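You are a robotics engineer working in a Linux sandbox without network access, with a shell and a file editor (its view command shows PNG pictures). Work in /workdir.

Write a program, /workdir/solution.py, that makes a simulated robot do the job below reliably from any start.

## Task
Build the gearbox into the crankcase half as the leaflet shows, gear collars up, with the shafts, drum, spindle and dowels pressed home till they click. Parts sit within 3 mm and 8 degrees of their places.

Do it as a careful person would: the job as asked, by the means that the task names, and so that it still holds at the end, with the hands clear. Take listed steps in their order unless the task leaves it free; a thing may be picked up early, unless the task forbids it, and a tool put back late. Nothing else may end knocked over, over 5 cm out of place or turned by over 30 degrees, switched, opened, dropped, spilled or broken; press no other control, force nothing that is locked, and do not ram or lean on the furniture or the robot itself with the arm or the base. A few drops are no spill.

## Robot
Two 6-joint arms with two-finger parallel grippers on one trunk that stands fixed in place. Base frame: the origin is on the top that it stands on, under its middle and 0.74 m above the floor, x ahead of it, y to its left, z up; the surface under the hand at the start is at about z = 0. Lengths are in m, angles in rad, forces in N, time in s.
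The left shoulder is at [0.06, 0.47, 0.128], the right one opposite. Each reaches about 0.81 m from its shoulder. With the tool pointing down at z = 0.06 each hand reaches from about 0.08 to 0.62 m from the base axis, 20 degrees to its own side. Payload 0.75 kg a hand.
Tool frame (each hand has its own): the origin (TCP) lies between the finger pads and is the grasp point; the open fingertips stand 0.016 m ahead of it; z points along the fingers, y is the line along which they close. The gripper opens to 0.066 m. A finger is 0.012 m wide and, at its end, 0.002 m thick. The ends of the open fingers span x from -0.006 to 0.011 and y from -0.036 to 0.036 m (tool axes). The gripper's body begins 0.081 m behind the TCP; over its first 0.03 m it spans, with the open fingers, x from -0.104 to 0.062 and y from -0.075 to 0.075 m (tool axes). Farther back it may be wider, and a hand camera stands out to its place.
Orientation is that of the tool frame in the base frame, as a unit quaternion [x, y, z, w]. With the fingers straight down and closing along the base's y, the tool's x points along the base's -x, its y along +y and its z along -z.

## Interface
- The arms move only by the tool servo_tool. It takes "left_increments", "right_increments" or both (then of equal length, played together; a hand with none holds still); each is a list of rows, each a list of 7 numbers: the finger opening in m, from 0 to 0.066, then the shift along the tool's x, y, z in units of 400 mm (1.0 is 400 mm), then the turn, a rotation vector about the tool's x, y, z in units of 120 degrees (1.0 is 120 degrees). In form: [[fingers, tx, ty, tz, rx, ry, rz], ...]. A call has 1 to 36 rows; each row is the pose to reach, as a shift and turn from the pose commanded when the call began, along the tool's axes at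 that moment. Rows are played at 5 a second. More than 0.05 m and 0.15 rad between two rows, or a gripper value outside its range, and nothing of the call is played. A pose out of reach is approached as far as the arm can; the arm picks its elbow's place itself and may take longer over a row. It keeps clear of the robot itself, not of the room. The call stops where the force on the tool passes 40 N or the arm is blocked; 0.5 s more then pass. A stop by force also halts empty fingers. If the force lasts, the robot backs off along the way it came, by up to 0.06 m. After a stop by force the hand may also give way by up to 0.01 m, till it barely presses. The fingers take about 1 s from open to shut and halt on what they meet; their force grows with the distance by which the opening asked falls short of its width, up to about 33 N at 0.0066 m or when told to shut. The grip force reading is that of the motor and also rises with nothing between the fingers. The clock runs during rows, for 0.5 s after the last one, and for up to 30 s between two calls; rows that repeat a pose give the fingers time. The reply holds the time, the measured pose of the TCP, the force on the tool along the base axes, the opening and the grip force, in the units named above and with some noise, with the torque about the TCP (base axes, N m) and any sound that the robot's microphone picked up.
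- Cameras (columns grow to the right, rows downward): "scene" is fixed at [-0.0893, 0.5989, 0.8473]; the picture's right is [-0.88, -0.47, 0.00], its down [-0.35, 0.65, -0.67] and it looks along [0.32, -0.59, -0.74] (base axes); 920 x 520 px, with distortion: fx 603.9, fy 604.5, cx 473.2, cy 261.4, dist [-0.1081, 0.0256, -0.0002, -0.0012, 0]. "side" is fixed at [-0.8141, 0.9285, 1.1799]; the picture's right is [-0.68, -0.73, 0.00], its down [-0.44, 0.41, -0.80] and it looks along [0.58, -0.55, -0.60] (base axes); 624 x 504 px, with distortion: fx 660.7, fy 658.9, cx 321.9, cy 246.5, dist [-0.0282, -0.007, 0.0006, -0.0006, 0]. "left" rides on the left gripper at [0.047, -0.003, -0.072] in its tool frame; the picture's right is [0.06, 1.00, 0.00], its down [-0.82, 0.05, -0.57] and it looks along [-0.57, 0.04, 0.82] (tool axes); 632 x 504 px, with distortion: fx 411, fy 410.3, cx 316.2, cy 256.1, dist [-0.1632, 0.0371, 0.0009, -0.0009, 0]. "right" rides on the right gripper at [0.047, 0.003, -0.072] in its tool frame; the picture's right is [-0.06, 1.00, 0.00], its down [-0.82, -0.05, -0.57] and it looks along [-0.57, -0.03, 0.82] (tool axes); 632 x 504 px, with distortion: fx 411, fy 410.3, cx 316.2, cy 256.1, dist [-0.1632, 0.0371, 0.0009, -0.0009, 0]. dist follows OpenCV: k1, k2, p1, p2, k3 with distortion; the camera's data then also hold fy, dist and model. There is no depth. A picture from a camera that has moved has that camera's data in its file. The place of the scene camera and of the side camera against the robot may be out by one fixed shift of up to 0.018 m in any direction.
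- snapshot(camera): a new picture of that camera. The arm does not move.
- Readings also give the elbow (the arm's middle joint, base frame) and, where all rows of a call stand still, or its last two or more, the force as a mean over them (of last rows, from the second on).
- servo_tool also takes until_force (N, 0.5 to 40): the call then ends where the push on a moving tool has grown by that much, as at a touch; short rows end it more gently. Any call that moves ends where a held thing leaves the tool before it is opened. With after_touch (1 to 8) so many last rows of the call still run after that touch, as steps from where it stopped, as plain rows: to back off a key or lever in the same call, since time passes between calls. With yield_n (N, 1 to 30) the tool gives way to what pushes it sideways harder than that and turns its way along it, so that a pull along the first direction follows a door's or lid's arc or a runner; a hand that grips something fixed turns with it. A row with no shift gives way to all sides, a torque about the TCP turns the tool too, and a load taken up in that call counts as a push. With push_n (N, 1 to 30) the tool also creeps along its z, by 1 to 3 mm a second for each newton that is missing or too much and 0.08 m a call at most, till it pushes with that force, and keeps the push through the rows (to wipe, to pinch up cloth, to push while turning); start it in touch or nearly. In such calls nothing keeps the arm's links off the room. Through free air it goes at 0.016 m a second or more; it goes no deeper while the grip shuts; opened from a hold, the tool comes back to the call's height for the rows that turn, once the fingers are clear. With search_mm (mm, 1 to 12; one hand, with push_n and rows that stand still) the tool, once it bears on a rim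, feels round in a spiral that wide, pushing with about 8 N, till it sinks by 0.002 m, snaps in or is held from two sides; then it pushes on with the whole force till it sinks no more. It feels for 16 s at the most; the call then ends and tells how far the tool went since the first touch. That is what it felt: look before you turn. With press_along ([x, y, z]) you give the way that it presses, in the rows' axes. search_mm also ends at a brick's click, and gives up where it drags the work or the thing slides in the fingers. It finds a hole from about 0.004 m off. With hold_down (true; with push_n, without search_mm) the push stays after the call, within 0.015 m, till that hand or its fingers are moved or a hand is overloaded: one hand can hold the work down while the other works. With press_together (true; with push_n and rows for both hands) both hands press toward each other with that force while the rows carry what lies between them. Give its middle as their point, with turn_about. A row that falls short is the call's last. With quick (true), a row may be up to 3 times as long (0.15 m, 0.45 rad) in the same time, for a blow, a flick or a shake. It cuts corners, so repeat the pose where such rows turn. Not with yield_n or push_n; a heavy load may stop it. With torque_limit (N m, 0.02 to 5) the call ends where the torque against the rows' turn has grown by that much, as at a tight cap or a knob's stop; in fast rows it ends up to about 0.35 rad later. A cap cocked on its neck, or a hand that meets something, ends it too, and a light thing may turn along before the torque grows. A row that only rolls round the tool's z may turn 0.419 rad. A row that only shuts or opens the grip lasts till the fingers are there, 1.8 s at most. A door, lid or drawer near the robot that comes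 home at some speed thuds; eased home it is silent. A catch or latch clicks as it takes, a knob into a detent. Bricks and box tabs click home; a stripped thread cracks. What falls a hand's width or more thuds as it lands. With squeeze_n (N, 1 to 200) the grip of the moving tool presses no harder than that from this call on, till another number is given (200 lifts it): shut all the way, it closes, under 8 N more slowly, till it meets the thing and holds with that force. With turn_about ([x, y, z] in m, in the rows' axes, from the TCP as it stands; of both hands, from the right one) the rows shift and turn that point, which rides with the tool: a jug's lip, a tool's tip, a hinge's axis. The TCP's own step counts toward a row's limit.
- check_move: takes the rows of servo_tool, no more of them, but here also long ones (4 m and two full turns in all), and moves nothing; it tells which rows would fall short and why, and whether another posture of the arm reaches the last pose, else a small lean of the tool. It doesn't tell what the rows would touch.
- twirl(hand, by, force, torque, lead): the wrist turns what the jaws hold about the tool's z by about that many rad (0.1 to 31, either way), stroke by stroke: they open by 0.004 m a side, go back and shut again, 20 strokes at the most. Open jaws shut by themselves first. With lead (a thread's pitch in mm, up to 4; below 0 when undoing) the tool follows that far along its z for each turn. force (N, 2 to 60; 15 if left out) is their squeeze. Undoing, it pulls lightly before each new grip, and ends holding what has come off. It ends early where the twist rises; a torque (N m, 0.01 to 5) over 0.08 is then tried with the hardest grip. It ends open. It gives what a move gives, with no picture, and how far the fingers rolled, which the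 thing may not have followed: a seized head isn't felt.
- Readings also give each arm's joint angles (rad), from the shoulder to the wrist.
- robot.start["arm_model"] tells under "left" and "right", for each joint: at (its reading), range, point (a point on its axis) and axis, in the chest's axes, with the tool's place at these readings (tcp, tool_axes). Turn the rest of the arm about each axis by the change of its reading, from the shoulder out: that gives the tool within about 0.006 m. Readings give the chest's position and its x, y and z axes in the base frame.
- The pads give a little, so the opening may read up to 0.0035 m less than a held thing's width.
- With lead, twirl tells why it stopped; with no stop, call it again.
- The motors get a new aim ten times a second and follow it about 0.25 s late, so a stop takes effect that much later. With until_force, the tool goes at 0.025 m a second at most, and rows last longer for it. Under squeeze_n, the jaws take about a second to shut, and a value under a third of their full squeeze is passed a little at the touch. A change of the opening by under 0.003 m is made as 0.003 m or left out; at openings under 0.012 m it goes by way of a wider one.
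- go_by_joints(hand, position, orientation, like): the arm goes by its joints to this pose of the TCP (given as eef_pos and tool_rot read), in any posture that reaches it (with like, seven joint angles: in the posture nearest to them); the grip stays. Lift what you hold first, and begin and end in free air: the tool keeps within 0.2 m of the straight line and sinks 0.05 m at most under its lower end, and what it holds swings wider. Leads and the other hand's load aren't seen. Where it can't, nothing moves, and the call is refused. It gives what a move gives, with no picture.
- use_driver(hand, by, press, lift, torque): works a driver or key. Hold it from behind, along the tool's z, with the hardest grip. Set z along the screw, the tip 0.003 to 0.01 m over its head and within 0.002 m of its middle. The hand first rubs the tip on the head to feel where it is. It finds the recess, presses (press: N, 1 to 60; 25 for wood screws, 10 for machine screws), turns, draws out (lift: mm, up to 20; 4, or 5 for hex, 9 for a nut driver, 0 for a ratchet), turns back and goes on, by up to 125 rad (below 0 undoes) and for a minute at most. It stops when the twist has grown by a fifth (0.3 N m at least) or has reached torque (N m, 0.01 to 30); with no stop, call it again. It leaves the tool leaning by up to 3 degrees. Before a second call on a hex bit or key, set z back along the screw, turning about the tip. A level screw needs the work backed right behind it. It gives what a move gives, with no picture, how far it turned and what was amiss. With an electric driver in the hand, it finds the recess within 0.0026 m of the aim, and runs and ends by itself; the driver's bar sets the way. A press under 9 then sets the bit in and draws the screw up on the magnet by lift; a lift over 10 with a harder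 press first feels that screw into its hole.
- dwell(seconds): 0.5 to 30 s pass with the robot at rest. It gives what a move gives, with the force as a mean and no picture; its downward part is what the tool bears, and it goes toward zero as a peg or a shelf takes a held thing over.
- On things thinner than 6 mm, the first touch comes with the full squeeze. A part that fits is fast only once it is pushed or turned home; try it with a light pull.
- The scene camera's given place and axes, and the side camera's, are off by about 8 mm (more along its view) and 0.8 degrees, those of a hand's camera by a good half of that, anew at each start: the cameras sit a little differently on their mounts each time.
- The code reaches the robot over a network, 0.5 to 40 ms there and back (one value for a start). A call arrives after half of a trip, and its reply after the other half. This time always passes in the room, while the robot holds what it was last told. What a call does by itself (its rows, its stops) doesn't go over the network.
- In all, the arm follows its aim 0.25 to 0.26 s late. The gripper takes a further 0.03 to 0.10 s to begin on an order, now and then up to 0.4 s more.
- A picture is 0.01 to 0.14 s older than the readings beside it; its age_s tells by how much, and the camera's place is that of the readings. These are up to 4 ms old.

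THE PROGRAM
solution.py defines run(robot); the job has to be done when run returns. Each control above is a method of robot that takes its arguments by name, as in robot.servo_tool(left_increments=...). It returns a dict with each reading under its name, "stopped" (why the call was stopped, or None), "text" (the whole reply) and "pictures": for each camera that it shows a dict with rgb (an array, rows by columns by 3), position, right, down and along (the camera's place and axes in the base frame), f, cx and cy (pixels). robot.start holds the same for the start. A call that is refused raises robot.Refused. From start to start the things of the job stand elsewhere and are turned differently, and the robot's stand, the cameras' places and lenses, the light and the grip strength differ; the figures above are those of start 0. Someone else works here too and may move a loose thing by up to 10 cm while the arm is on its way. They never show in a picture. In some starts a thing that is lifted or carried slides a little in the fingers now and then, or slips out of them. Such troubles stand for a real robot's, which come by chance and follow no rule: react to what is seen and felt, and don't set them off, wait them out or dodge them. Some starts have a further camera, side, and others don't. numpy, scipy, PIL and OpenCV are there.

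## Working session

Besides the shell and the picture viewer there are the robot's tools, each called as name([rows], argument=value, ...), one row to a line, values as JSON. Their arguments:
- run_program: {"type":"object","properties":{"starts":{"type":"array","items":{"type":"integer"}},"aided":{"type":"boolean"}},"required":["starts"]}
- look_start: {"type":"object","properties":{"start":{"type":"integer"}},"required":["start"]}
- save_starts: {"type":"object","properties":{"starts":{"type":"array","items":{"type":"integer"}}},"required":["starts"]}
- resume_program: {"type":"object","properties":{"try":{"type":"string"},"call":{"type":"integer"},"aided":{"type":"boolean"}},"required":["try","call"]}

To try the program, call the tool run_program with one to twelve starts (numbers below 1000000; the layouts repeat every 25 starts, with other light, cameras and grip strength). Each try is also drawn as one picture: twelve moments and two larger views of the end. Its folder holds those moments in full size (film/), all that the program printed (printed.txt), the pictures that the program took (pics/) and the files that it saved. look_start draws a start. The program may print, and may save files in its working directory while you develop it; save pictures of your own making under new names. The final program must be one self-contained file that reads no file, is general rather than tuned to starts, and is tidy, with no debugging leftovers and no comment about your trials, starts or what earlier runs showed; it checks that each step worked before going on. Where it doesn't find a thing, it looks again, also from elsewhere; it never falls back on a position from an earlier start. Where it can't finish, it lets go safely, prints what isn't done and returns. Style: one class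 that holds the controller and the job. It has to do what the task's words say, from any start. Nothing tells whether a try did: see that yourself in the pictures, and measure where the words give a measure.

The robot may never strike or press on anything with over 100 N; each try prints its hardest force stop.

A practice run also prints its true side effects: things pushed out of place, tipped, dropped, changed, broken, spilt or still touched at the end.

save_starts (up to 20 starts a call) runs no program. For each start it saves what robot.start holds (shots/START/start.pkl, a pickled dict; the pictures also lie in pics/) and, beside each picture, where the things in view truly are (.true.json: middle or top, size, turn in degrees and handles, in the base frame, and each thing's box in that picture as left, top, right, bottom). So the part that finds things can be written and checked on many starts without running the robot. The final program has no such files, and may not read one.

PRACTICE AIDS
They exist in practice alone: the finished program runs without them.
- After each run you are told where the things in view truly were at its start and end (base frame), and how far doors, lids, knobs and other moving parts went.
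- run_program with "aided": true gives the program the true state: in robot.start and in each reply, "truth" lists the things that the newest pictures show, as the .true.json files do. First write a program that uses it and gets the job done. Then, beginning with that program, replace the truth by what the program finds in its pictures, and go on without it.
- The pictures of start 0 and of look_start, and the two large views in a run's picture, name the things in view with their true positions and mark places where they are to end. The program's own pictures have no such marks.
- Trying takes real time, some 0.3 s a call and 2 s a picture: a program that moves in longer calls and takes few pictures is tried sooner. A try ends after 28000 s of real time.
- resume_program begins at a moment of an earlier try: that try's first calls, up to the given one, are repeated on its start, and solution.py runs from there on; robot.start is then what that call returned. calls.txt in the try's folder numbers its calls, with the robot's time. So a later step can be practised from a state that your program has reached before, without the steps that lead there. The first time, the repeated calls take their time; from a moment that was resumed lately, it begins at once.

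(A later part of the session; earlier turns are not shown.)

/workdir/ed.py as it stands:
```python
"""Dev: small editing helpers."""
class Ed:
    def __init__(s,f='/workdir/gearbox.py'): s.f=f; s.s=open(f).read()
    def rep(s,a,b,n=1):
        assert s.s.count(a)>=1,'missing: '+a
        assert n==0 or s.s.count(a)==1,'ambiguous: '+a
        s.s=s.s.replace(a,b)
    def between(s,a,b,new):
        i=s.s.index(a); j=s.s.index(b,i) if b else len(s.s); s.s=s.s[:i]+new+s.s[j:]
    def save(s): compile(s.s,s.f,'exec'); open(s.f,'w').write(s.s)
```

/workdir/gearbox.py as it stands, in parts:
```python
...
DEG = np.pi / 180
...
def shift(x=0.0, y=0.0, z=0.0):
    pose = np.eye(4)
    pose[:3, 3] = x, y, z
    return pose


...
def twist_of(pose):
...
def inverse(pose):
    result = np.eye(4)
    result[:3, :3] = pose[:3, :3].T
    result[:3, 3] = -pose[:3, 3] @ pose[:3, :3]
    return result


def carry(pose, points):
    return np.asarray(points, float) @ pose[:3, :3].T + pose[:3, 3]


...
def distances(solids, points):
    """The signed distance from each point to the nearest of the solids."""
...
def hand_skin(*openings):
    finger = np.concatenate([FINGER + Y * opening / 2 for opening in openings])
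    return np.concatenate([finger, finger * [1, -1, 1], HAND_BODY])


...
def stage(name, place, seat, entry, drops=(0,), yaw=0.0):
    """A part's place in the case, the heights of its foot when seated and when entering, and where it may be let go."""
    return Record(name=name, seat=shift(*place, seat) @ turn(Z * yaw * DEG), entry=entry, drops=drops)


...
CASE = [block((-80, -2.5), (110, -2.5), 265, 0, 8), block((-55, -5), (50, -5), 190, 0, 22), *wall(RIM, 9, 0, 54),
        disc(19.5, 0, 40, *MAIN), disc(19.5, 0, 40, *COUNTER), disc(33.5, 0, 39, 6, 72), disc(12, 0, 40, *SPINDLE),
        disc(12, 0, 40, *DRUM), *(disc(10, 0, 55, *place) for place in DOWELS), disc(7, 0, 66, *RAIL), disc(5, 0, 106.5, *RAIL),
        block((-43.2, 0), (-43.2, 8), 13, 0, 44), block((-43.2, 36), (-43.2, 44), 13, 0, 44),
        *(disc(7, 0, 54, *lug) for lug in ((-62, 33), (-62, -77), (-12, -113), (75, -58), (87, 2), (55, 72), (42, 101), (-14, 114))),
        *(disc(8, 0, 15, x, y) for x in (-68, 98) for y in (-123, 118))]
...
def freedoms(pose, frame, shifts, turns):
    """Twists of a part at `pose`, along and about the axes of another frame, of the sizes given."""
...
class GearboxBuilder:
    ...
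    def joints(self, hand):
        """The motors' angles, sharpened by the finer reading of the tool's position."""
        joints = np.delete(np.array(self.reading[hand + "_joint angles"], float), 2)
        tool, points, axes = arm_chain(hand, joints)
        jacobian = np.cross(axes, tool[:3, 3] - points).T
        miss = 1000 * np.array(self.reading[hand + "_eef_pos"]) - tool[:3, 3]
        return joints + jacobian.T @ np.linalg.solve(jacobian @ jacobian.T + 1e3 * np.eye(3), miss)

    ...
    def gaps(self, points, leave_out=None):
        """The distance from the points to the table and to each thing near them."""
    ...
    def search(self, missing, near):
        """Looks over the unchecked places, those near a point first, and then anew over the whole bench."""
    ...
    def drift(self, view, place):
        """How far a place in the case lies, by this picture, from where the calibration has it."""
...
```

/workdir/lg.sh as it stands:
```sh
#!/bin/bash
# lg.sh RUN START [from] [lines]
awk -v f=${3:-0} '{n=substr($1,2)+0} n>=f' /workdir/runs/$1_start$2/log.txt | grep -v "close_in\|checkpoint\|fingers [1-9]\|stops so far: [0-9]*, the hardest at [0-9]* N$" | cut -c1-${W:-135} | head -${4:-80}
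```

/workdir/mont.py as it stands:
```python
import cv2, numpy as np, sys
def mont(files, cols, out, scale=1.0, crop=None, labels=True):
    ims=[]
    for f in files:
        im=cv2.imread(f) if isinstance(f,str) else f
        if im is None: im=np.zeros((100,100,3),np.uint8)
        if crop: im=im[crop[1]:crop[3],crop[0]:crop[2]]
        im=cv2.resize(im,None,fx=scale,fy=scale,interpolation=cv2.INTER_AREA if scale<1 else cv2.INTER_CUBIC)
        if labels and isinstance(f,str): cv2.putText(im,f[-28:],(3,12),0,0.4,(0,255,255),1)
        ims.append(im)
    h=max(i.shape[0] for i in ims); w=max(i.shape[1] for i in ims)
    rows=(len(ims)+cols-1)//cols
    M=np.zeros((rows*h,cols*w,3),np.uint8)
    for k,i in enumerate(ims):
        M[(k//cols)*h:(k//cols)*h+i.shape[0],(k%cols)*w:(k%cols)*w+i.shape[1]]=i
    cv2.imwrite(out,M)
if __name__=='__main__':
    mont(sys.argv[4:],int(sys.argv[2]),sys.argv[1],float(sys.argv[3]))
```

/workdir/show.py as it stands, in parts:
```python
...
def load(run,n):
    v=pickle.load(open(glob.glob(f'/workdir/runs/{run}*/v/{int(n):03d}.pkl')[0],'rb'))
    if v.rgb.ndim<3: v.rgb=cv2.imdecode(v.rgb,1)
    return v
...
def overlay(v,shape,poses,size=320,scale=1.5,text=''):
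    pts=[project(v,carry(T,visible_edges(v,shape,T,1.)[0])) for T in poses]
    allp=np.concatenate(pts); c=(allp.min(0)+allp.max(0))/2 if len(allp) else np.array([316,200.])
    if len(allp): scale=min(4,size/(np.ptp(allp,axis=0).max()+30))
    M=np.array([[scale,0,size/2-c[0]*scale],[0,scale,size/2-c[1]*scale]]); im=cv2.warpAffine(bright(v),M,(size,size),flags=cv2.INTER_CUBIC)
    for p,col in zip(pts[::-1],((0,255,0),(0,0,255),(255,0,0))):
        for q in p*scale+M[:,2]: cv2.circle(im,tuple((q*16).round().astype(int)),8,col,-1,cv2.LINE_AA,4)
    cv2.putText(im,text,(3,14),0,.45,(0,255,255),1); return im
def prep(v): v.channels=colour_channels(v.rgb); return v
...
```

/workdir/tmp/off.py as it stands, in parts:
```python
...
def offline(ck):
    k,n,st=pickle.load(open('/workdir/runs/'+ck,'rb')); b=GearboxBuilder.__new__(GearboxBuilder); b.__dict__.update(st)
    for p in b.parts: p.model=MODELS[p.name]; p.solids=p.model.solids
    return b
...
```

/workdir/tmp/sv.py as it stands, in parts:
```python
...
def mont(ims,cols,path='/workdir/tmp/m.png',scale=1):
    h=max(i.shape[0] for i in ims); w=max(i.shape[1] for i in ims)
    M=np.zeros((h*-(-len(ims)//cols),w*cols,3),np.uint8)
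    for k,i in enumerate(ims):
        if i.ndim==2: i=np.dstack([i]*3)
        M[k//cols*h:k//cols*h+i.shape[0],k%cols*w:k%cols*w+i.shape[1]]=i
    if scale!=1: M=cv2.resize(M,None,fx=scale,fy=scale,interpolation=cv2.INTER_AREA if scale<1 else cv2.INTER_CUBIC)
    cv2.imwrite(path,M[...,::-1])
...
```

View /workdir/tmp/m1.png

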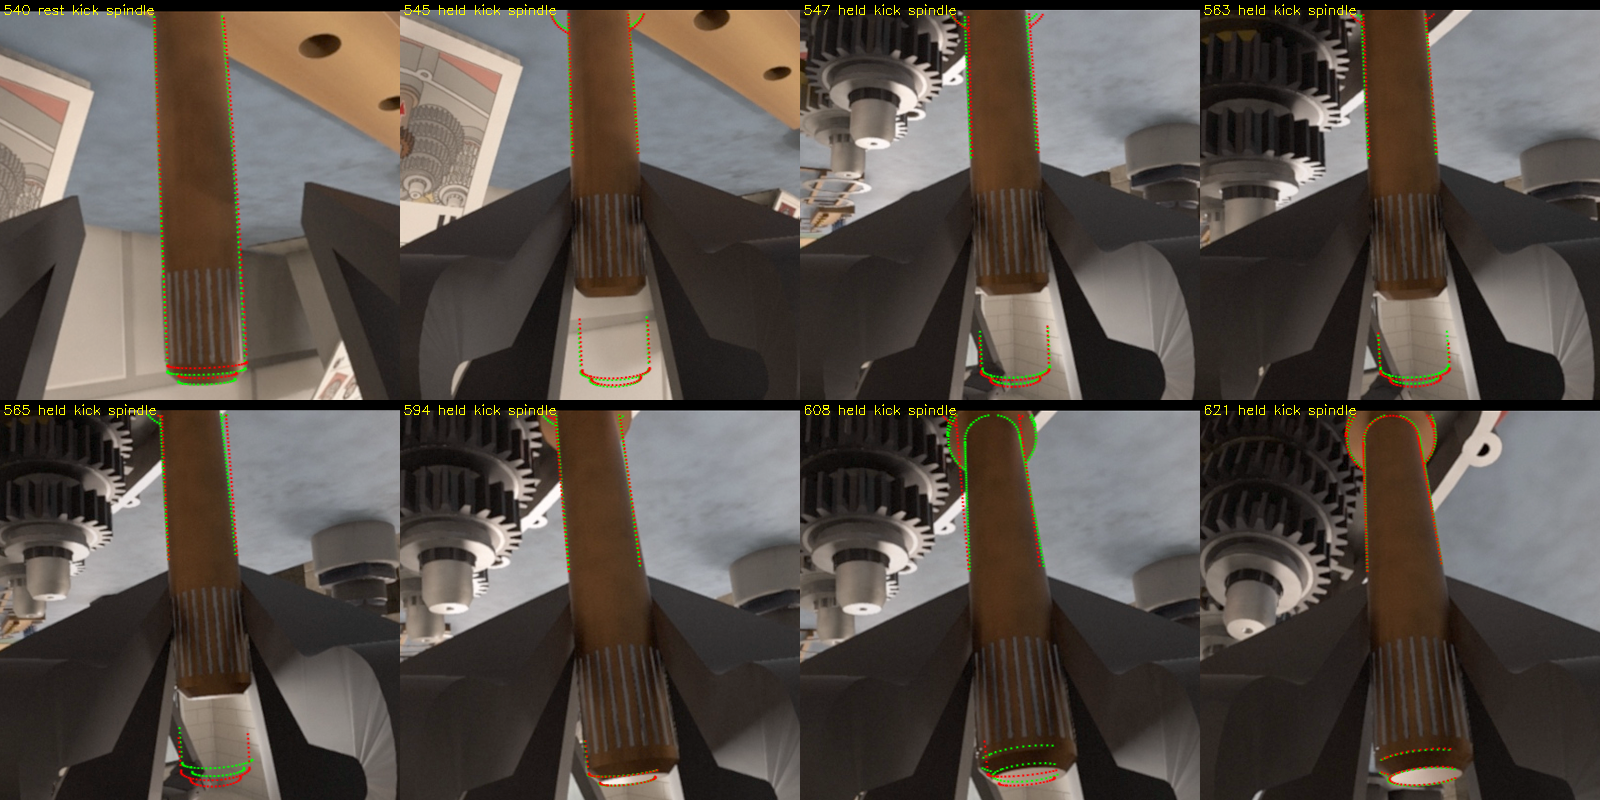

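View /workdir/tmp/m.png

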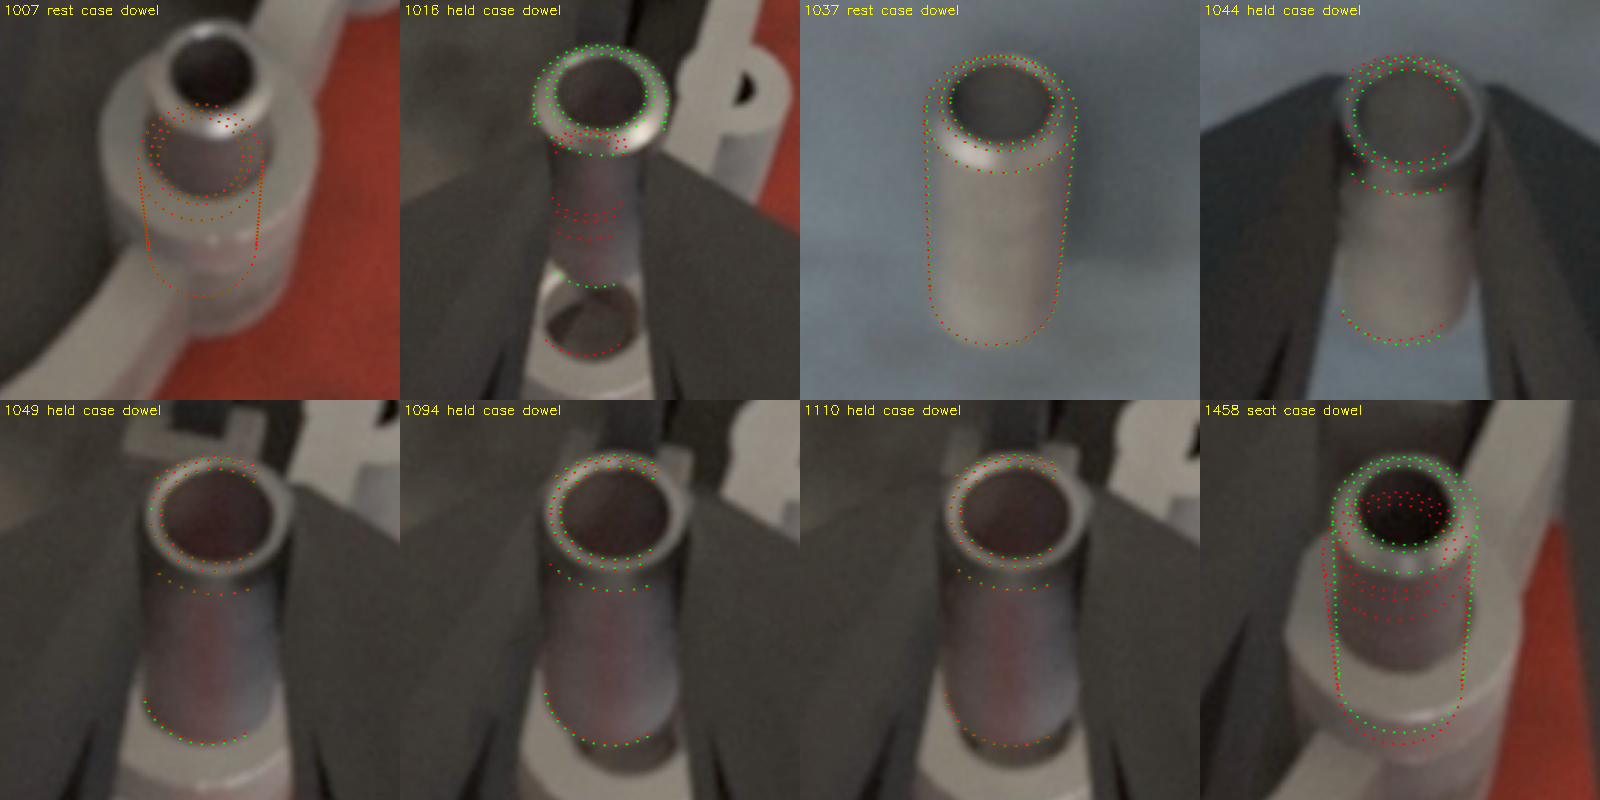

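```bash
cd /workdir && W=140 ./lg.sh 042 106 1049 24; cat > tmp/t7.py <<'EOF'
from tmp.off import *
from show import load,prep
b=offline('042_start106/ck17.pkl'); p=b.parts[17]; p.pose=None
for n in (1049,1094,1110,1274-4,1449-5):
    v=load('042_start106',n)
    print(n,'foot',carry(inverse(b.case),v.fitted[:3,3]),'tool',hl(v.tool),'joints',v.joints.round(2))
    for dz in (12,15,21,25):
        T=shift(z=-dz)@v.tool; P=carry(T,hand_skin(v.width)); L=carry(inverse(b.case),P)
        d=distances(CASE,L); i=d.argmin()
        print('  dz',dz,'gaps',b.gaps(P,p),'case nearest',L[i],'tool pt',hand_skin(v.width)[i])
EOF
python -m tmp.t7; python show.py 042_start106 1049 1094 1110
```

```text
[1049 1316s]    held moved [-0.   0.3  0. ] rot [ 0.  -0.5  0. ] tilt 0.7 found 0.64  w 8.5
[1049 1319s]    drift [ 0. -0. -0.] 0.18
[1056 1324s]    TAP from [ 0.5 -0.2  4. ] to [ 2.4 -2.2  1.6] q2 2.34
[1057 1325s]      lean 4 [ 3.4 -3.6  1.8] F [-1.  2.  7.]
[1058 1326s]      lean 6 [ 4.3 -4.5  2. ] F [-2.  3.  9.]
[1059 1327s]      lean 8 [ 4.9 -5.1  1.8] F [-3.  4. 13.]
[1063 1330s]    held moved [-0.1 -0.1  0.2] rot [-0.1  0.4 -0.1] tilt 1.2 found 0.59  w 8.5
[1065 1331s]    held moved [-0.2  0.4  0.2] rot [-0.1 -0.6 -0.2] tilt 0.3 found 0.59  w 8.5
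[1065 1333s]    drift [ 0. -0. -0.] 0.17
[1074 1339s]    TAP from [-0.5 -0.8  4.3] to [ 2.4 -2.2  3.4] q2 2.36
[1075 1340s]      lean 4 [ 2.1 -2.4  2.4] F [-2.  3.  5.]
[1076 1341s]      lean 6 [ 2.4 -2.7  2.4] F [-4.  5. 10.]
[1077 1343s]      lean 8 [ 2.9 -3.1  2.1] F [-3.  2.  9.]
[1081 1346s]    held moved [-0.1  0.1  0.3] rot [-0.1  0.2 -0.2] tilt 0.8 found 0.62  w 8.5
[1083 1347s]    held moved [-0.1  0.2  0.1] rot [-0.1 -0.1 -0.1] tilt 0.2 found 0.60  w 8.5
[1083 1349s]    drift [ 0. -0. -0.] 0.17
[1087 1353s]    TAP from [0.2 0.3 4.2] to [ 0.7 -1.2  2.7] q2 2.38
[1088 1354s]      lean 4 [ 0.7 -1.2  2.7] F [-1.  2.  9.]
[1089 1355s]      lean 6 [ 0.8 -1.3  2.6] F [-1.  3. 11.]
[1090 1356s]      lean 8 [ 0.9 -1.8  2.6] F [-3.  4. 15.]
[1094 1359s]    held moved [-0.   0.3  0.2] rot [-0.  -0.8 -0. ] tilt 0.3 found 0.62  w 8.5
[1094 1362s]    drift [ 0. -0. -0.] 0.16
[1103 1369s]    TAP from [0.  0.1 3.7] to [ 0.9 -1.7  3. ] q2 2.38
[1104 1370s]      lean 4 [ 1.1 -1.9  3. ] F [-0.  1.  8.]
1049 foot [-51.7  72.5  69.9] tool (100, -60) joints [0.9 0.1 2.4 2.  0.5 0.7]
  dz 12 gaps [ 18.2  14.  403.1  97.3  17.2] case nearest [-58.2  74.1  69. ] tool pt [-4.5  6.8 16. ]
  dz 15 gaps [ 15.2  11.  403.1  95.2  15.8] case nearest [-58.2  74.1  66. ] tool pt [-4.5  6.8 16. ]
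  dz 21 gaps [  9.2   5.  403.1  91.3  14.2] case nearest [-58.2  74.1  60. ] tool pt [-4.5  6.8 16. ]
  dz 25 gaps [  5.2   1.  403.1  88.8  13.9] case nearest [-58.2  74.1  56. ] tool pt [-4.5  6.8 16. ]
1094 foot [-49.   71.5  72.2] tool (100, -61) joints [0.9 0.1 2.4 2.1 0.5 0.7]
  dz 12 gaps [ 15.7  15.  402.   96.1  15.2  34.4] case nearest [-55.1  72.4  70. ] tool pt [-4.5  6.8 16. ]
  dz 15 gaps [ 12.7  12.  402.   94.   13.3  32.6] case nearest [-55.1  72.4  67. ] tool pt [-4.5  6.8 16. ]
  dz 21 gaps [  6.7   6.  402.   90.   11.3  29.6] case nearest [-55.1  72.4  61. ] tool pt [-4.5  6.8 16. ]
  dz 25 gaps [  2.7   2.  402.   87.5  11.2  28.2] case nearest [-55.1  72.4  57. ] tool pt [-4.5  6.8 16. ]
1110 foot [-50.   71.6  71.8] tool (100, -62) joints [0.9 0.1 2.4 2.1 0.6 0.7]
  dz 12 gaps [ 13.5  14.4 402.7  95.2  13.8  34.5] case nearest [-56.2  72.6  69.4] tool pt [-4.5  6.8 16. ]
  dz 15 gaps [ 10.5  11.4 402.7  93.2  12.1  32.7] case nearest [-56.2  72.6  66.4] tool pt [-4.5  6.8 16. ]
  dz 21 gaps [  4.5   5.4 402.7  89.2  10.9  29.9] case nearest [-56.2  72.6  60.4] tool pt [-4.5  6.8 16. ]
  dz 25 gaps [  0.5   1.4 402.7  86.7  10.1  28.6] case nearest [-56.2  72.6  56.4] tool pt [-4.5  6.8 16. ]
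1270 foot [-49.7  71.5  72. ] tool (100, -61) joints [0.9 0.1 2.4 2.  0.5 0.7]
  dz 12 gaps [ 18.5  15.7 402.3  97.7  16.6  35.8] case nearest [-56.1  73.4  70.7] tool pt [-4.5  6.8 16. ]
  dz 15 gaps [ 15.5  12.7 402.3  95.6  15.4  34. ] case nearest [-56.1  73.4  67.7] tool pt [-4.5  6.8 16. ]
  dz 21 gaps [  9.5   6.7 402.3  91.5  12.5  31.1] case nearest [-56.1  73.4  61.7] tool pt [-4.5  6.8 16. ]
  dz 25 gaps [  5.5   2.7 402.3  89.   11.8  29.6] case nearest [-56.1  73.4  57.7] tool pt [-4.5  6.8 16. ]
1444 foot [-52.3  71.6  72.8] tool (100, -60) joints [0.9 0.1 2.4 2.  0.5 0.7]
  dz 12 gaps [ 19.7  16.3 404.   99.3  18.9  36.2] case nearest [-58.7  73.1  71.3] tool pt [-4.5  6.8 16. ]
  dz 15 gaps [ 16.7  13.3 404.   97.2  17.3  34.5] case nearest [-58.7  73.1  68.3] tool pt [-4.5  6.8 16. ]
  dz 21 gaps [ 10.7   7.3 404.   93.2  14.9  31.5] case nearest [-58.7  73.1  62.3] tool pt [-4.5  6.8 16. ]
  dz 25 gaps [  6.7   3.3 404.   90.7  14.3  30. ] case nearest [-58.7  73.1  58.3] tool pt [-4.5  6.8 16. ]
```

View /workdir/tmp/m.png

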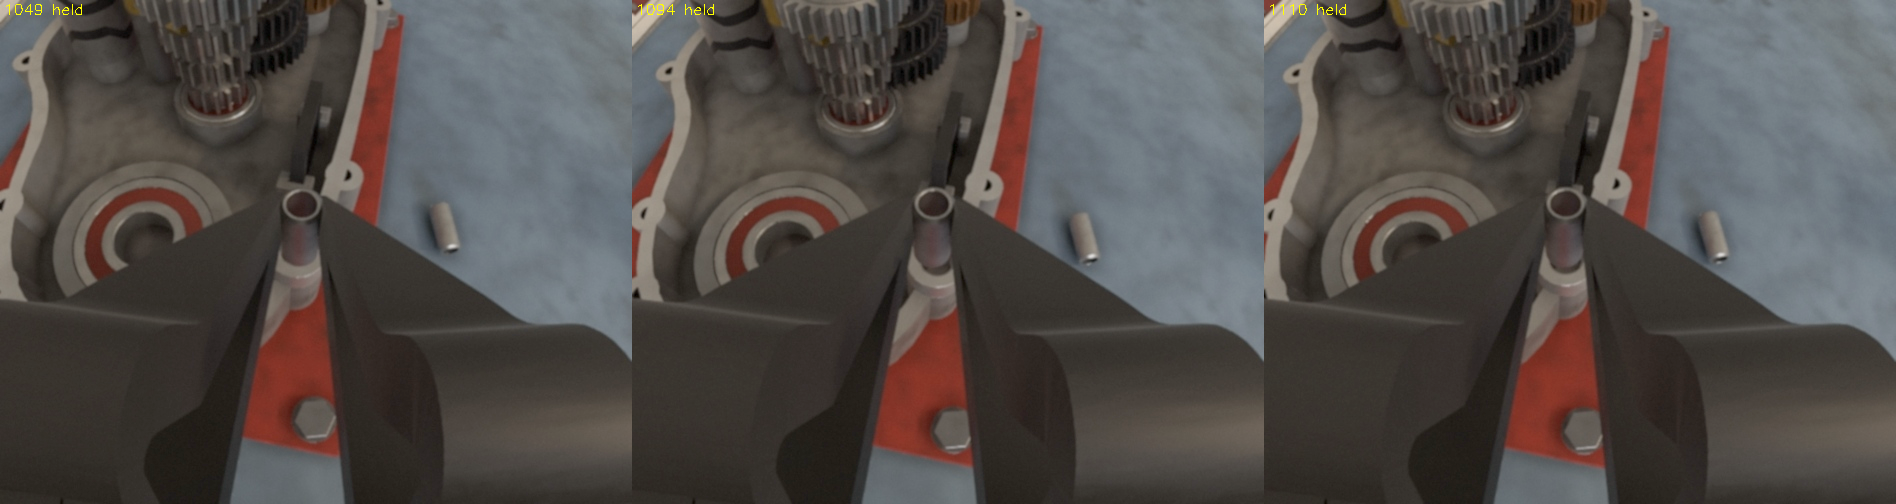

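```bash
cd /workdir && for r in runs/04[02]*; do echo -n "$r: "; grep drift $r/log.txt | awk '{print $NF}' | sort -n | awk '{a[NR]=$1} END{print NR, a[1], a[int(NR/10)+1], a[int(NR/4)+1], a[int(NR/2)+1], a[NR]}'; done; cat > tmp/t8.py <<'EOF'
from tmp.off import *
from show import load,prep,overlay,mont
import gearbox,re,os
run=sys.argv[1]; ims=[]
L=[]; _fit=gearbox.fit_part
def spy(views,shape,pose,fr): L.append((views,shape,pose)); return _fit(views,shape,pose,fr)
gearbox.fit_part=spy
k=None; last=None; seen=set()
for l in open(f'runs/{run}/log.txt'):
    m=re.search(r'checkpoint (\d+)',l)
    if m: k=int(m.group(1)); b=offline(f'{run}/ck{k:02d}.pkl'); cnt=0
    if 'plan ' in l: cnt=0
    if 'drift' in l:
        n=int(l[1:].split()[0]); f=f'runs/{run}/v/{n:03d}.pkl'
        if not os.path.exists(f) or cnt>=1: continue
        v=prep(load(run,n))
        if v.tag!='held': continue
        cnt+=1
        p=b.parts[k]; p.grip=inverse(v.fitted)@v.tool; b.held=p; place=carry(b.case,p.stage.seat[:3,3]*[1,1,0]+Z*p.stage.entry)
        d=b.drift(v,place); views,shape,pose=L[-1]; out=[]
        for sh,tu in (((1,1,.6),(.12,.12,.15)),((2,2,1.5),(.4,.4,.4))):
            q,found=_fit(views,shape,pose,freedoms(pose,shift(*place),sh,tu)); out+=[carry(q@inverse(pose),place)-place,twist_of(q@inverse(pose))[3:]/DEG,'%.2f |'%found]
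        print(k,n,v.hand[0],hl(v.tool),*out,flush=True)
        if n in (1049,): ims.append(overlay(views[0],shape,[pose,q],900))
if ims: mont(ims,2,'tmp/m.png')
EOF
python -m tmp.t8 042_start106 > tmp/o1.txt & python -m tmp.t8 042_start108 > tmp/o2.txt; wait; cat tmp/o1.txt tmp/o2.txt
```

```text
runs/040_start100: 5 0.53 0.53 0.54 0.57 0.62
runs/040_start101: 44 0.37 0.40 0.44 0.52 0.72
runs/040_start102: 17 0.35 0.39 0.46 0.53 0.62
runs/040_start103: 42 0.34 0.36 0.38 0.46 0.77
runs/040_start104: 22 0.34 0.38 0.41 0.49 0.61
runs/040_start105: 35 0.35 0.38 0.41 0.50 0.76
runs/042_start106: 85 0.16 0.17 0.18 0.39 0.75
runs/042_start107: 49 0.34 0.36 0.40 0.45 0.67
runs/042_start108: 51 0.35 0.39 0.43 0.47 0.69
runs/042_start109: 26 0.36 0.38 0.43 0.50 0.58
runs/042_start113: 84 0.29 0.34 0.40 0.44 0.68
runs/042_start115: 49 0.35 0.38 0.43 0.46 0.66
0 83 l (-62, 20) [ 3.1 -0.2  0.7] [ 0.1 -0.1  0.1] 0.56 | [ 3.1 -0.2  0.7] [ 0.1 -0.3  0.1] 0.57 |
1 116 l (-71, 20) [ 2.  -0.8  0.8] [-0.  -0.1  0.1] 0.49 | [ 2.  -0.8  0.6] [-0.2 -0.4  0.1] 0.50 |
2 211 r (79, 21) [0.6 0.3 0.2] [ 0. -0.  0.] 0.56 | [0.5 0.3 0.2] [-0.  -0.1  0. ] 0.56 |
3 252 l (-60, 20) [ 1.9 -0.1  0.6] [ 0.1 -0.2  0.1] 0.49 | [ 1.6 -0.2  0.7] [ 0.1 -0.4  0.1] 0.49 |
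4 291 r (70, 30) [0.6 0.8 0.4] [ 0. -0.  0.] 0.57 | [0.7 0.8 0.5] [0.  0.  0.1] 0.57 |
5 353 l (-119, 20) [ 1.6 -0.1  0.8] [-0.2 -0.1 -0.2] 0.48 | [1.6 0.  0.8] [-0.4 -0.2 -0.2] 0.49 |
5 420 l (58, -38) [ 0.3 -0.4  1. ] [-0.1 -0.1 -0. ] 0.45 | [-0.   0.   1.4] [-0.4 -0.5 -0.1] 0.50 |
6 470 l (-70, 19) [ 1.3 -0.   0.7] [ 0.  -0.1  0.1] 0.44 | [ 1.1 -0.   0.8] [ 0.1 -0.4  0. ] 0.44 |
7 508 r (69, 20) [ 0.2 -0.3  0.5] [ 0.  -0.1 -0. ] 0.55 | [ 0.1 -0.5  0.5] [ 0.2 -0.1 -0.1] 0.56 |
8 544 r (40, 20) [0.9 0.3 0.8] [ 0.1 -0.1  0.1] 0.59 | [0.8 0.3 0.8] [ 0.1 -0.2  0.2] 0.59 |
9 572 l (-70, 21) [ 1.5 -0.3  0.4] [ 0.  -0.2  0.1] 0.36 | [ 1.2 -0.3  0.4] [-0.  -0.6  0. ] 0.38 |
10 602 r (80, 19) [-0.1  0.4  0.6] [ 0. -0.  0.] 0.53 | [-0.1  0.3  0.9] [-0.  -0.   0.1] 0.53 |
11 635 r (80, 7) [-0.   0.3  0.8] [ 0.2 -0.1 -0. ] 0.46 | [-0.1  0.3  0.8] [ 0.3 -0.2 -0.1] 0.47 |
12 662 r (90, 9) [-0.1 -0.2  0.2] [ 0.1 -0.1  0. ] 0.47 | [-0.2 -0.2  0.1] [ 0.2 -0.3  0.1] 0.48 |
13 694 l (-121, 31) [ 2.3 -1.7  0.6] [ 0.   0.  -0.1] 0.33 | [ 3.  -1.8  1.7] [-0.3 -0.3 -0.1] 0.50 |
14 810 l (51, -46) [0.1 0.9 1. ] [-0.3 -0.2  0. ] 0.40 | [0.3 0.5 1.2] [-0.8 -0.5  0. ] 0.44 |
15 841 l (-114, 20) [ 2.1 -1.6  0.8] [-0.1 -0.2  0. ] 0.57 | [ 2.3 -0.6  0.6] [-0.6 -0.2 -0.2] 0.61 |
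16 876 r (180, -11) [ 0.3 -0.9  0.6] [ 0.1 -0.1 -0. ] 0.44 | [ 0.4 -1.  -0.1] [ 0.4 -0.3  0.1] 0.44 |
17 980 r (-120, -44) [-0.4  0.   0.3] [ 0.  -0.1 -0. ] 0.75 | [-0.7 -0.   0.1] [ 0.1 -0.5 -0.1] 0.78 |
17 1049 l (100, -60) [1. 0. 0.] [ 0. -0.  0.] 0.18 | [ 1.1 -2.1 -1.9] [ 0.2 -0.2 -0.3] 0.20 |
17 1163 l (100, -63) [ 0.5 -2.  -0.9] [0. 0. 0.] 0.20 | [ 1.  -2.2 -1.6] [ 0.  -0.1 -0.1] 0.20 |
17 1245 l (100, -60) [ 0.1 -1.4 -0.6] [-0.   0.  -0.2] 0.19 | [ 0.5 -1.4 -0.8] [ 0.   0.2 -0.3] 0.19 |
17 1389 l (100, -60) [ 0.  -1.2 -0.5] [ 0.  -0.  -0.1] 0.18 | [ 0.2 -1.6 -0.6] [ 0.3 -0.  -0.2] 0.19 |
18 1512 r (-61, -50) [-0.3  1.3  0.8] [-0.  0. -0.] 0.39 | [-0.2  1.2  1.1] [-0.3 -0.1 -0. ] 0.40 |
18 1621 r (-71, -46) [-0.2  0.7  0.4] [-0.   0.  -0.2] 0.40 | [-0.4  0.5  0.5] [-0.  -0.1 -0.4] 0.40 |
0 78 l (-53, 30) [ 0.6 -0.7  0.8] [-0.1  0.   0.1] 0.59 | [ 0.6 -0.7  0.8] [-0.1  0.   0.1] 0.59 |
1 107 l (-63, 20) [ 0.4 -1.   0.3] [-0.1  0.   0. ] 0.53 | [ 0.5 -1.   0.1] [-0.3 -0.   0. ] 0.54 |
2 206 r (71, 19) [0.1 0.6 0. ] [ 0.  0. -0.] 0.63 | [0.2 0.5 0. ] [ 0.1  0.1 -0. ] 0.63 |
3 248 l (111, -19) [-0.2  0.4  0.4] [-0.   0.2 -0.1] 0.67 | [-0.1  0.4  0.4] [-0.   0.4 -0.1] 0.68 |
4 284 r (71, 20) [-0.   0.2  0.2] [ 0.  0. -0.] 0.58 | [ 0.1 -0.   0.2] [ 0.2  0.1 -0.1] 0.59 |
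5 318 l (-119, 29) [0.8 0.4 0.2] [-0.1  0.2 -0.2] 0.56 | [1.  0.5 0.2] [-0.2  0.4 -0.3] 0.57 |
6 355 l (-70, 20) [0.6 0.4 0.7] [-0. -0. -0.] 0.48 | [0.5 0.6 0.9] [-0.1 -0.1 -0. ] 0.48 |
7 392 r (-109, -28) [-0.2 -0.1 -0. ] [0.1 0.1 0. ] 0.63 | [-0.1 -0.1 -0.2] [0.2 0.2 0. ] 0.63 |
8 428 r (-68, -38) [-1.   0.7 -0. ] [-0.   0.1  0.1] 0.69 | [-0.9  0.7 -0. ] [-0.   0.2  0.1] 0.69 |
9 462 l (-69, 19) [ 0.4 -0.2  0.3] [ 0.  -0.1  0. ] 0.45 | [ 0.4 -0.2  0.4] [ 0.  -0.1 -0. ] 0.45 |
10 499 r (-99, -21) [-0.3 -0.1 -0.1] [0.1 0.  0. ] 0.52 | [-0.3 -0.2 -0.1] [0.2 0.1 0. ] 0.52 |
11 535 r (72, 20) [-0.2  0.6  0.3] [-0.  0. -0.] 0.52 | [-0.2  0.6  0.3] [-0.   0.1 -0. ] 0.52 |
12 564 r (82, 9) [-0.1 -0.1  0. ] [ 0.1  0.  -0.1] 0.50 | [-0.1 -0.1 -0. ] [ 0.1  0.  -0.1] 0.50 |
13 606 l (-33, 32) [ 0.3 -0.2  1.9] [0.1 0.1 0. ] 0.47 | [ 0.1 -0.2  2. ] [0.1 0.2 0.1] 0.47 |
14 637 l (61, -55) [-1.2  0.7 -1.7] [-0.1 -0.  -0.2] 0.47 | [-1.4  0.5 -1.8] [-0.2  0.1 -0.3] 0.48 |
15 705 r (51, 21) [ 0.2 -0.3 -0.1] [ 0.1 -0.1 -0. ] 0.49 | [ 0.1 -0.4 -0.3] [ 0.2 -0.2 -0. ] 0.49 |
16 746 r (1, 30) [-0.1  0.5  1.1] [ 0.2 -0.   0. ] 0.43 | [-0.2  0.4  1.2] [0.3 0.1 0.1] 0.43 |
17 815 r (-139, -60) [-2.   0.8  1.1] [ 0.1 -0.   0.1] 0.61 | [-2.1  0.7  1.2] [0.2 0.  0.2] 0.63 |
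17 886 r (-139, -54) [-1.6  0.6  1.3] [ 0.1 -0.   0.1] 0.64 | [-1.6  0.4  1.4] [ 0.3 -0.   0.3] 0.66 |
18 926 r (-89, -51) [-0.4  1.  -0.3] [-0. -0. -0.] 0.43 | [-0.5  1.  -0.3] [-0.  -0.1 -0. ] 0.43 |
```

View /workdir/tmp/m.png

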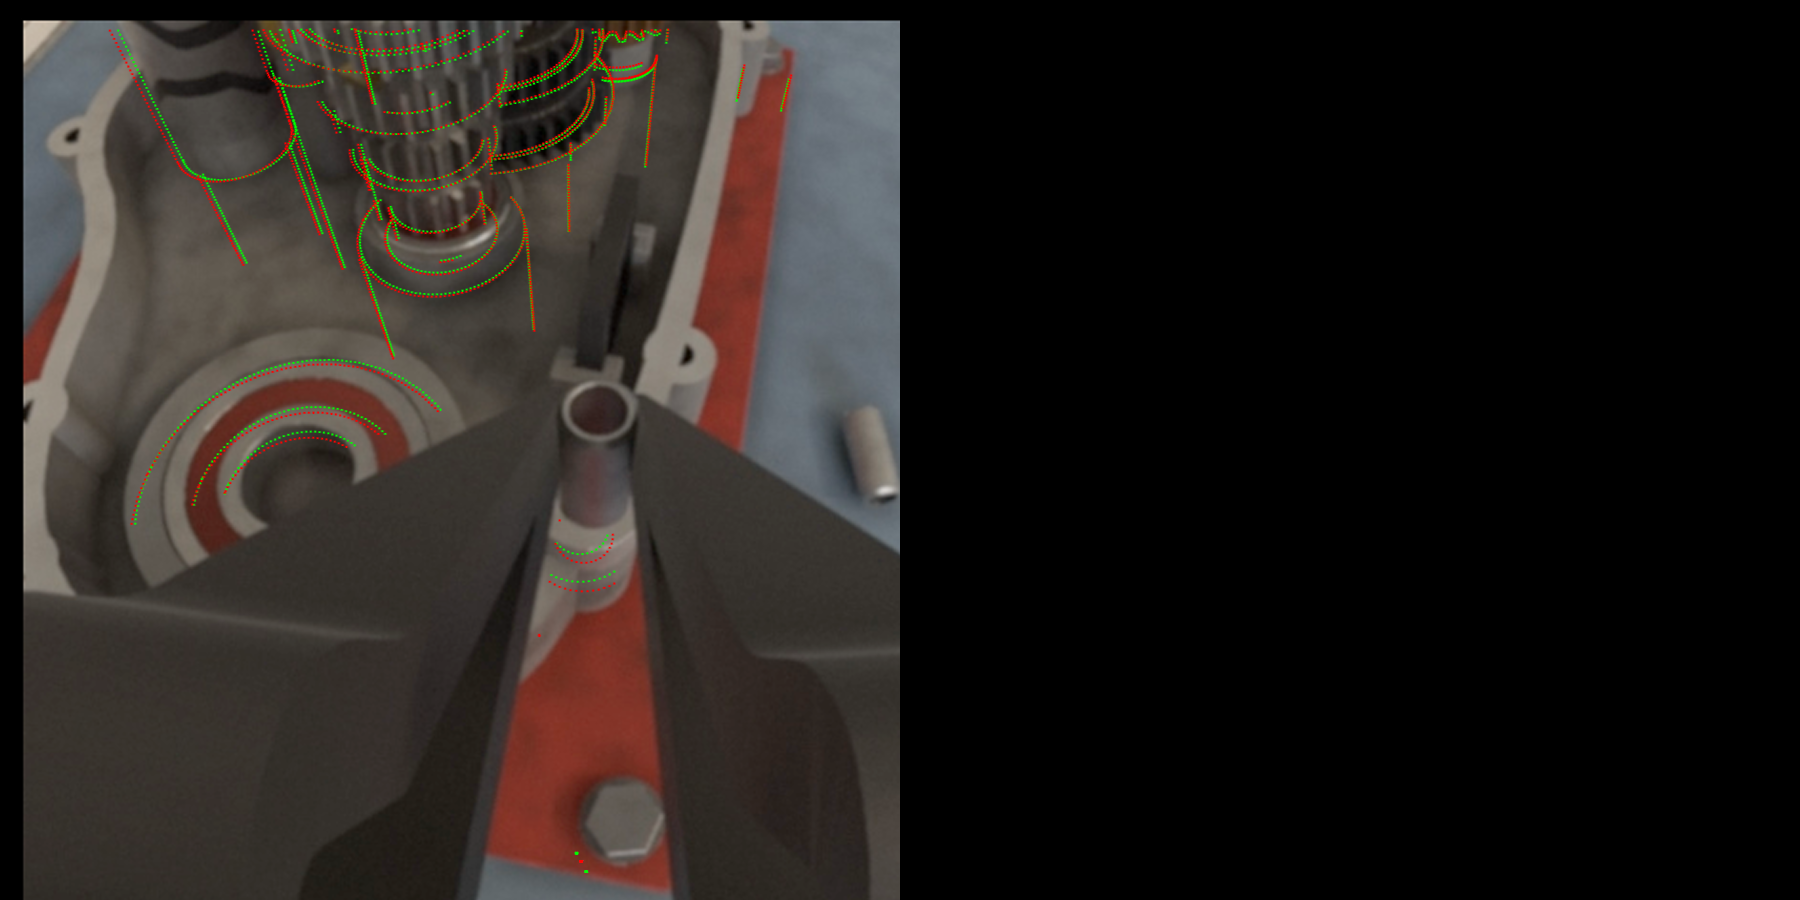

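```bash
cd /workdir && python - <<'EOF'
from ed import Ed
e=Ed()
e.rep('''body=[solid for solid in CASE if solid[5] > 0 and solid[7] != 54], profiles''','''body=[(*solid[:6], 24, solid[7]) for solid in CASE if solid[5] > 0 and 24 < solid[7] != 54], profiles''')
e.save()
EOF
sed -i 's/for sh,tu in (.*):$/for sh,tu in (((1.5,1.5,1),(.25,.25,.2)),((4,4,3),(.3,.3,.3))):/' tmp/t8.py; python -m tmp.t8 042_start106 > tmp/o1.txt & python -m tmp.t8 042_start113 > tmp/o2.txt; wait; cat tmp/o1.txt tmp/o2.txt
```

```text
0 83 l (-62, 20) [ 3.1 -0.2  0.7] [ 0.2 -0.2  0.1] 0.70 | [ 3.1 -0.2  0.7] [ 0.2 -0.3  0.1] 0.70 |
1 116 l (-71, 20) [ 2.  -0.8  0.7] [-0.1 -0.3  0.1] 0.64 | [ 2.  -0.8  0.7] [-0.1 -0.3  0.1] 0.65 |
2 211 r (79, 21) [0.5 0.3 0.2] [ 0.  -0.1  0. ] 0.79 | [0.5 0.3 0.3] [-0.  -0.1  0. ] 0.79 |
3 252 l (-60, 20) [ 1.7 -0.1  0.7] [ 0.1 -0.3  0.1] 0.52 | [ 1.7 -0.2  0.8] [ 0.1 -0.4  0.1] 0.52 |
4 291 r (70, 30) [0.6 0.8 0.5] [-0.   0.   0.1] 0.63 | [0.7 0.8 0.6] [-0.1  0.1  0.1] 0.63 |
5 353 l (-119, 20) [1.6 0.  0.8] [-0.4 -0.2 -0.2] 0.52 | [1.6 0.1 0.9] [-0.4 -0.2 -0.2] 0.52 |
5 420 l (58, -38) [ 0.1 -0.1  1.3] [-0.3 -0.3 -0. ] 0.52 | [0.1 0.  1.6] [-0.3 -0.4 -0.1] 0.52 |
6 470 l (-70, 19) [ 1.2 -0.   0.8] [ 0.  -0.3  0. ] 0.47 | [1.2 0.  0.8] [ 0.  -0.3  0. ] 0.47 |
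7 508 r (69, 20) [ 0.1 -0.4  0.5] [ 0.1 -0.1 -0. ] 0.64 | [ 0.1 -0.5  0.6] [ 0.1 -0.1 -0. ] 0.64 |
8 544 r (40, 20) [0.8 0.3 0.8] [ 0.1 -0.2  0.1] 0.61 | [0.8 0.3 0.8] [ 0.1 -0.2  0.1] 0.61 |
9 572 l (-70, 21) [ 1.3 -0.3  0.4] [-0.  -0.5  0. ] 0.40 | [ 1.3 -0.3  0.4] [-0.  -0.5  0. ] 0.40 |
10 602 r (80, 19) [-0.1  0.4  0.7] [-0.  -0.1  0. ] 0.57 | [-0.1  0.3  0.8] [-0. -0.  0.] 0.57 |
11 635 r (80, 7) [-0.1  0.3  0.8] [ 0.2 -0.2 -0.1] 0.50 | [-0.1  0.3  0.8] [ 0.3 -0.2 -0.1] 0.50 |
12 662 r (90, 9) [-0.2 -0.2  0.1] [ 0.2 -0.2  0. ] 0.49 | [-0.2 -0.2  0.1] [ 0.2 -0.2  0.1] 0.49 |
13 694 l (-121, 31) [ 3.  -1.8  1.7] [-0.2 -0.3 -0.1] 0.49 | [ 3.  -1.8  1.8] [-0.3 -0.3 -0.1] 0.50 |
14 810 l (51, -46) [0.3 0.5 1.2] [-0.7 -0.4  0. ] 0.44 | [0.3 0.5 1.2] [-0.7 -0.5  0. ] 0.45 |
15 841 l (-114, 20) [ 2.1 -1.3  1. ] [-0.2 -0.3  0. ] 0.58 | [ 2.3 -0.7  0.8] [-0.4 -0.3 -0.2] 0.59 |
16 876 r (180, -11) [ 0.3 -0.9  0.4] [ 0.2 -0.1 -0. ] 0.46 | [ 0.3 -0.9  0.4] [ 0.2 -0.1 -0. ] 0.46 |
17 980 r (-120, -44) [-0.7 -0.1  0.5] [ 0.  -0.2 -0. ] 0.81 | [-0.8 -0.2  0.6] [ 0.1 -0.2 -0. ] 0.81 |
17 1049 l (100, -60) [ 0.5 -1.7 -1.2] [ 0.1 -0.  -0.2] 0.20 | [ 0.5 -5.1  5.3] [-0.4 -0.1  0.5] 0.45 |
17 1163 l (100, -63) [ 0.5 -1.8 -1. ] [ 0.  -0.  -0.1] 0.19 | [ 0.8 -4.6  5.4] [-0.4 -0.3  0.6] 0.39 |
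17 1245 l (100, -60) [ 0.2 -1.4 -0.6] [ 0.   0.1 -0.2] 0.20 | [ 0.2 -4.8  5.7] [-0.3 -0.2  0.5] 0.42 |
17 1389 l (100, -60) [ 0.1 -1.6 -0.7] [ 0.1 -0.  -0.1] 0.19 | [ 0.5 -4.9  5.5] [-0.4 -0.1  0.5] 0.43 |
18 1512 r (-61, -50) [-0.3  1.2  1. ] [-0.1  0.  -0. ] 0.43 | [-0.3  1.2  1.1] [-0.2  0.  -0. ] 0.43 |
18 1621 r (-71, -46) [-0.1  0.7  0.6] [-0.1  0.  -0.1] 0.42 | [-0.2  0.6  0.5] [-0.1 -0.  -0.2] 0.42 |
0 87 l (-65, 49) [ 1.9 -0.7  0.4] [ 0. -0. -0.] 0.68 | [ 1.9 -0.7  0.4] [ 0. -0. -0.] 0.68 |
1 118 l (-76, 40) [ 1.4 -0.4  0.1] [-0.1 -0.1 -0. ] 0.68 | [ 1.4 -0.5  0.1] [-0.1 -0.1 -0.1] 0.68 |
2 154 r (-111, -10) [-0.1 -0.2  0.2] [-0.1 -0.1  0. ] 0.70 | [-0.1 -0.2  0.3] [-0.2 -0.1  0. ] 0.70 |
3 189 r (-50, 19) [-0.1 -0.4  0.6] [-0.  -0.3  0.1] 0.60 | [-0.1 -0.3  0.7] [-0.  -0.3  0.1] 0.60 |
4 224 r (-110, -10) [-0.3 -0.2  0.4] [-0.2 -0.   0.1] 0.52 | [-0.3 -0.3  0.5] [-0.2 -0.   0.2] 0.53 |
5 284 r (-33, -20) [-0.5 -0.2  0.7] [-0.1 -0.1 -0.1] 0.54 | [-0.5 -0.2  0.7] [-0.1 -0.1 -0.1] 0.54 |
6 326 l (109, -33) [-0.1 -0.5 -0. ] [0.1 0.  0.1] 0.65 | [-0.1 -0.5 -0. ] [0.1 0.  0.1] 0.65 |
7 365 r (-111, -12) [-0.4  0.2  0.5] [-0.1  0.   0.1] 0.49 | [-0.3  0.2  0.7] [-0.1  0.   0.1] 0.50 |
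8 403 r (-23, -28) [-0.3  0.   0.9] [-0.2 -0.1 -0. ] 0.63 | [-0.2  0.   1. ] [-0.2 -0.1 -0. ] 0.63 |
9 436 r (-51, 29) [-0.5 -0.3  0.8] [-0.1 -0.3  0.1] 0.53 | [-0.6 -0.2  0.8] [-0.1 -0.4  0.1] 0.53 |
10 467 r (69, 9) [-0.3 -0.4  0.6] [-0.  -0.2 -0. ] 0.54 | [-0.3 -0.4  0.7] [-0.  -0.2 -0. ] 0.54 |
11 496 r (106, 10) [ 0.  -0.1  0.6] [-0.   0.1 -0. ] 0.50 | [ 0.  -0.1  0.6] [-0.1  0.1 -0. ] 0.50 |
12 524 r (76, 9) [-0.3 -0.3  0.5] [ 0.  -0.2  0. ] 0.47 | [-0.3 -0.3  0.6] [ 0.  -0.2  0. ] 0.47 |
13 549 r (125, 52) [-0.3  0.4  1.3] [-0.  -0.  -0.2] 0.37 | [-0.4  0.4  1.3] [-0.   0.  -0.2] 0.37 |
14 694 r (-47, -33) [-0.4  0.2  0.8] [-0.1  0.2 -0. ] 0.46 | [-0.4  0.2  0.8] [-0.1  0.3 -0. ] 0.46 |
14 866 r (-50, -27) [-0.3  0.1  0.6] [-0.2  0.2 -0.1] 0.44 | [-0.3  0.   0.7] [-0.2  0.2 -0.2] 0.45 |
14 1041 r (-49, -52) [-0.3  0.2  1.2] [-0.2  0.  -0.1] 0.55 | [-0.3  0.2  1.2] [-0.2  0.  -0.1] 0.55 |
15 1073 r (56, 30) [-0.2 -0.4 -0.1] [ 0.2 -0.3  0.1] 0.50 | [-0.2 -0.4 -0.1] [ 0.2 -0.3  0.1] 0.50 |
16 1113 r (-180, -20) [ 0.  -0.6 -0.3] [ 0.3  0.1 -0.1] 0.48 | [ 0.  -0.5 -0.3] [ 0.3  0.2 -0.2] 0.48 |
17 1141 r (40, 52) [ 0.3 -0.5 -0. ] [-0.2  0.   0. ] 0.35 | [ 0.3 -0.5 -0. ] [-0.3  0.1  0.1] 0.35 |
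17 1334 r (-151, -45) [-0.3 -1.   0.5] [ 0.  -0.   0.1] 0.61 | [-0.4 -1.   0.6] [0.  0.  0.1] 0.61 |
17 1452 r (-140, -45) [ 0.  -0.9  0.1] [-0.  -0.2  0. ] 0.73 | [ 0.  -0.9  0.1] [-0.  -0.2  0.1] 0.73 |
18 1494 r (-110, -60) [ 0.5 -0.1  1.3] [-0.1 -0.1 -0.1] 0.43 | [ 0.5 -0.1  1.4] [-0.1 -0.1 -0.1] 0.43 |
```

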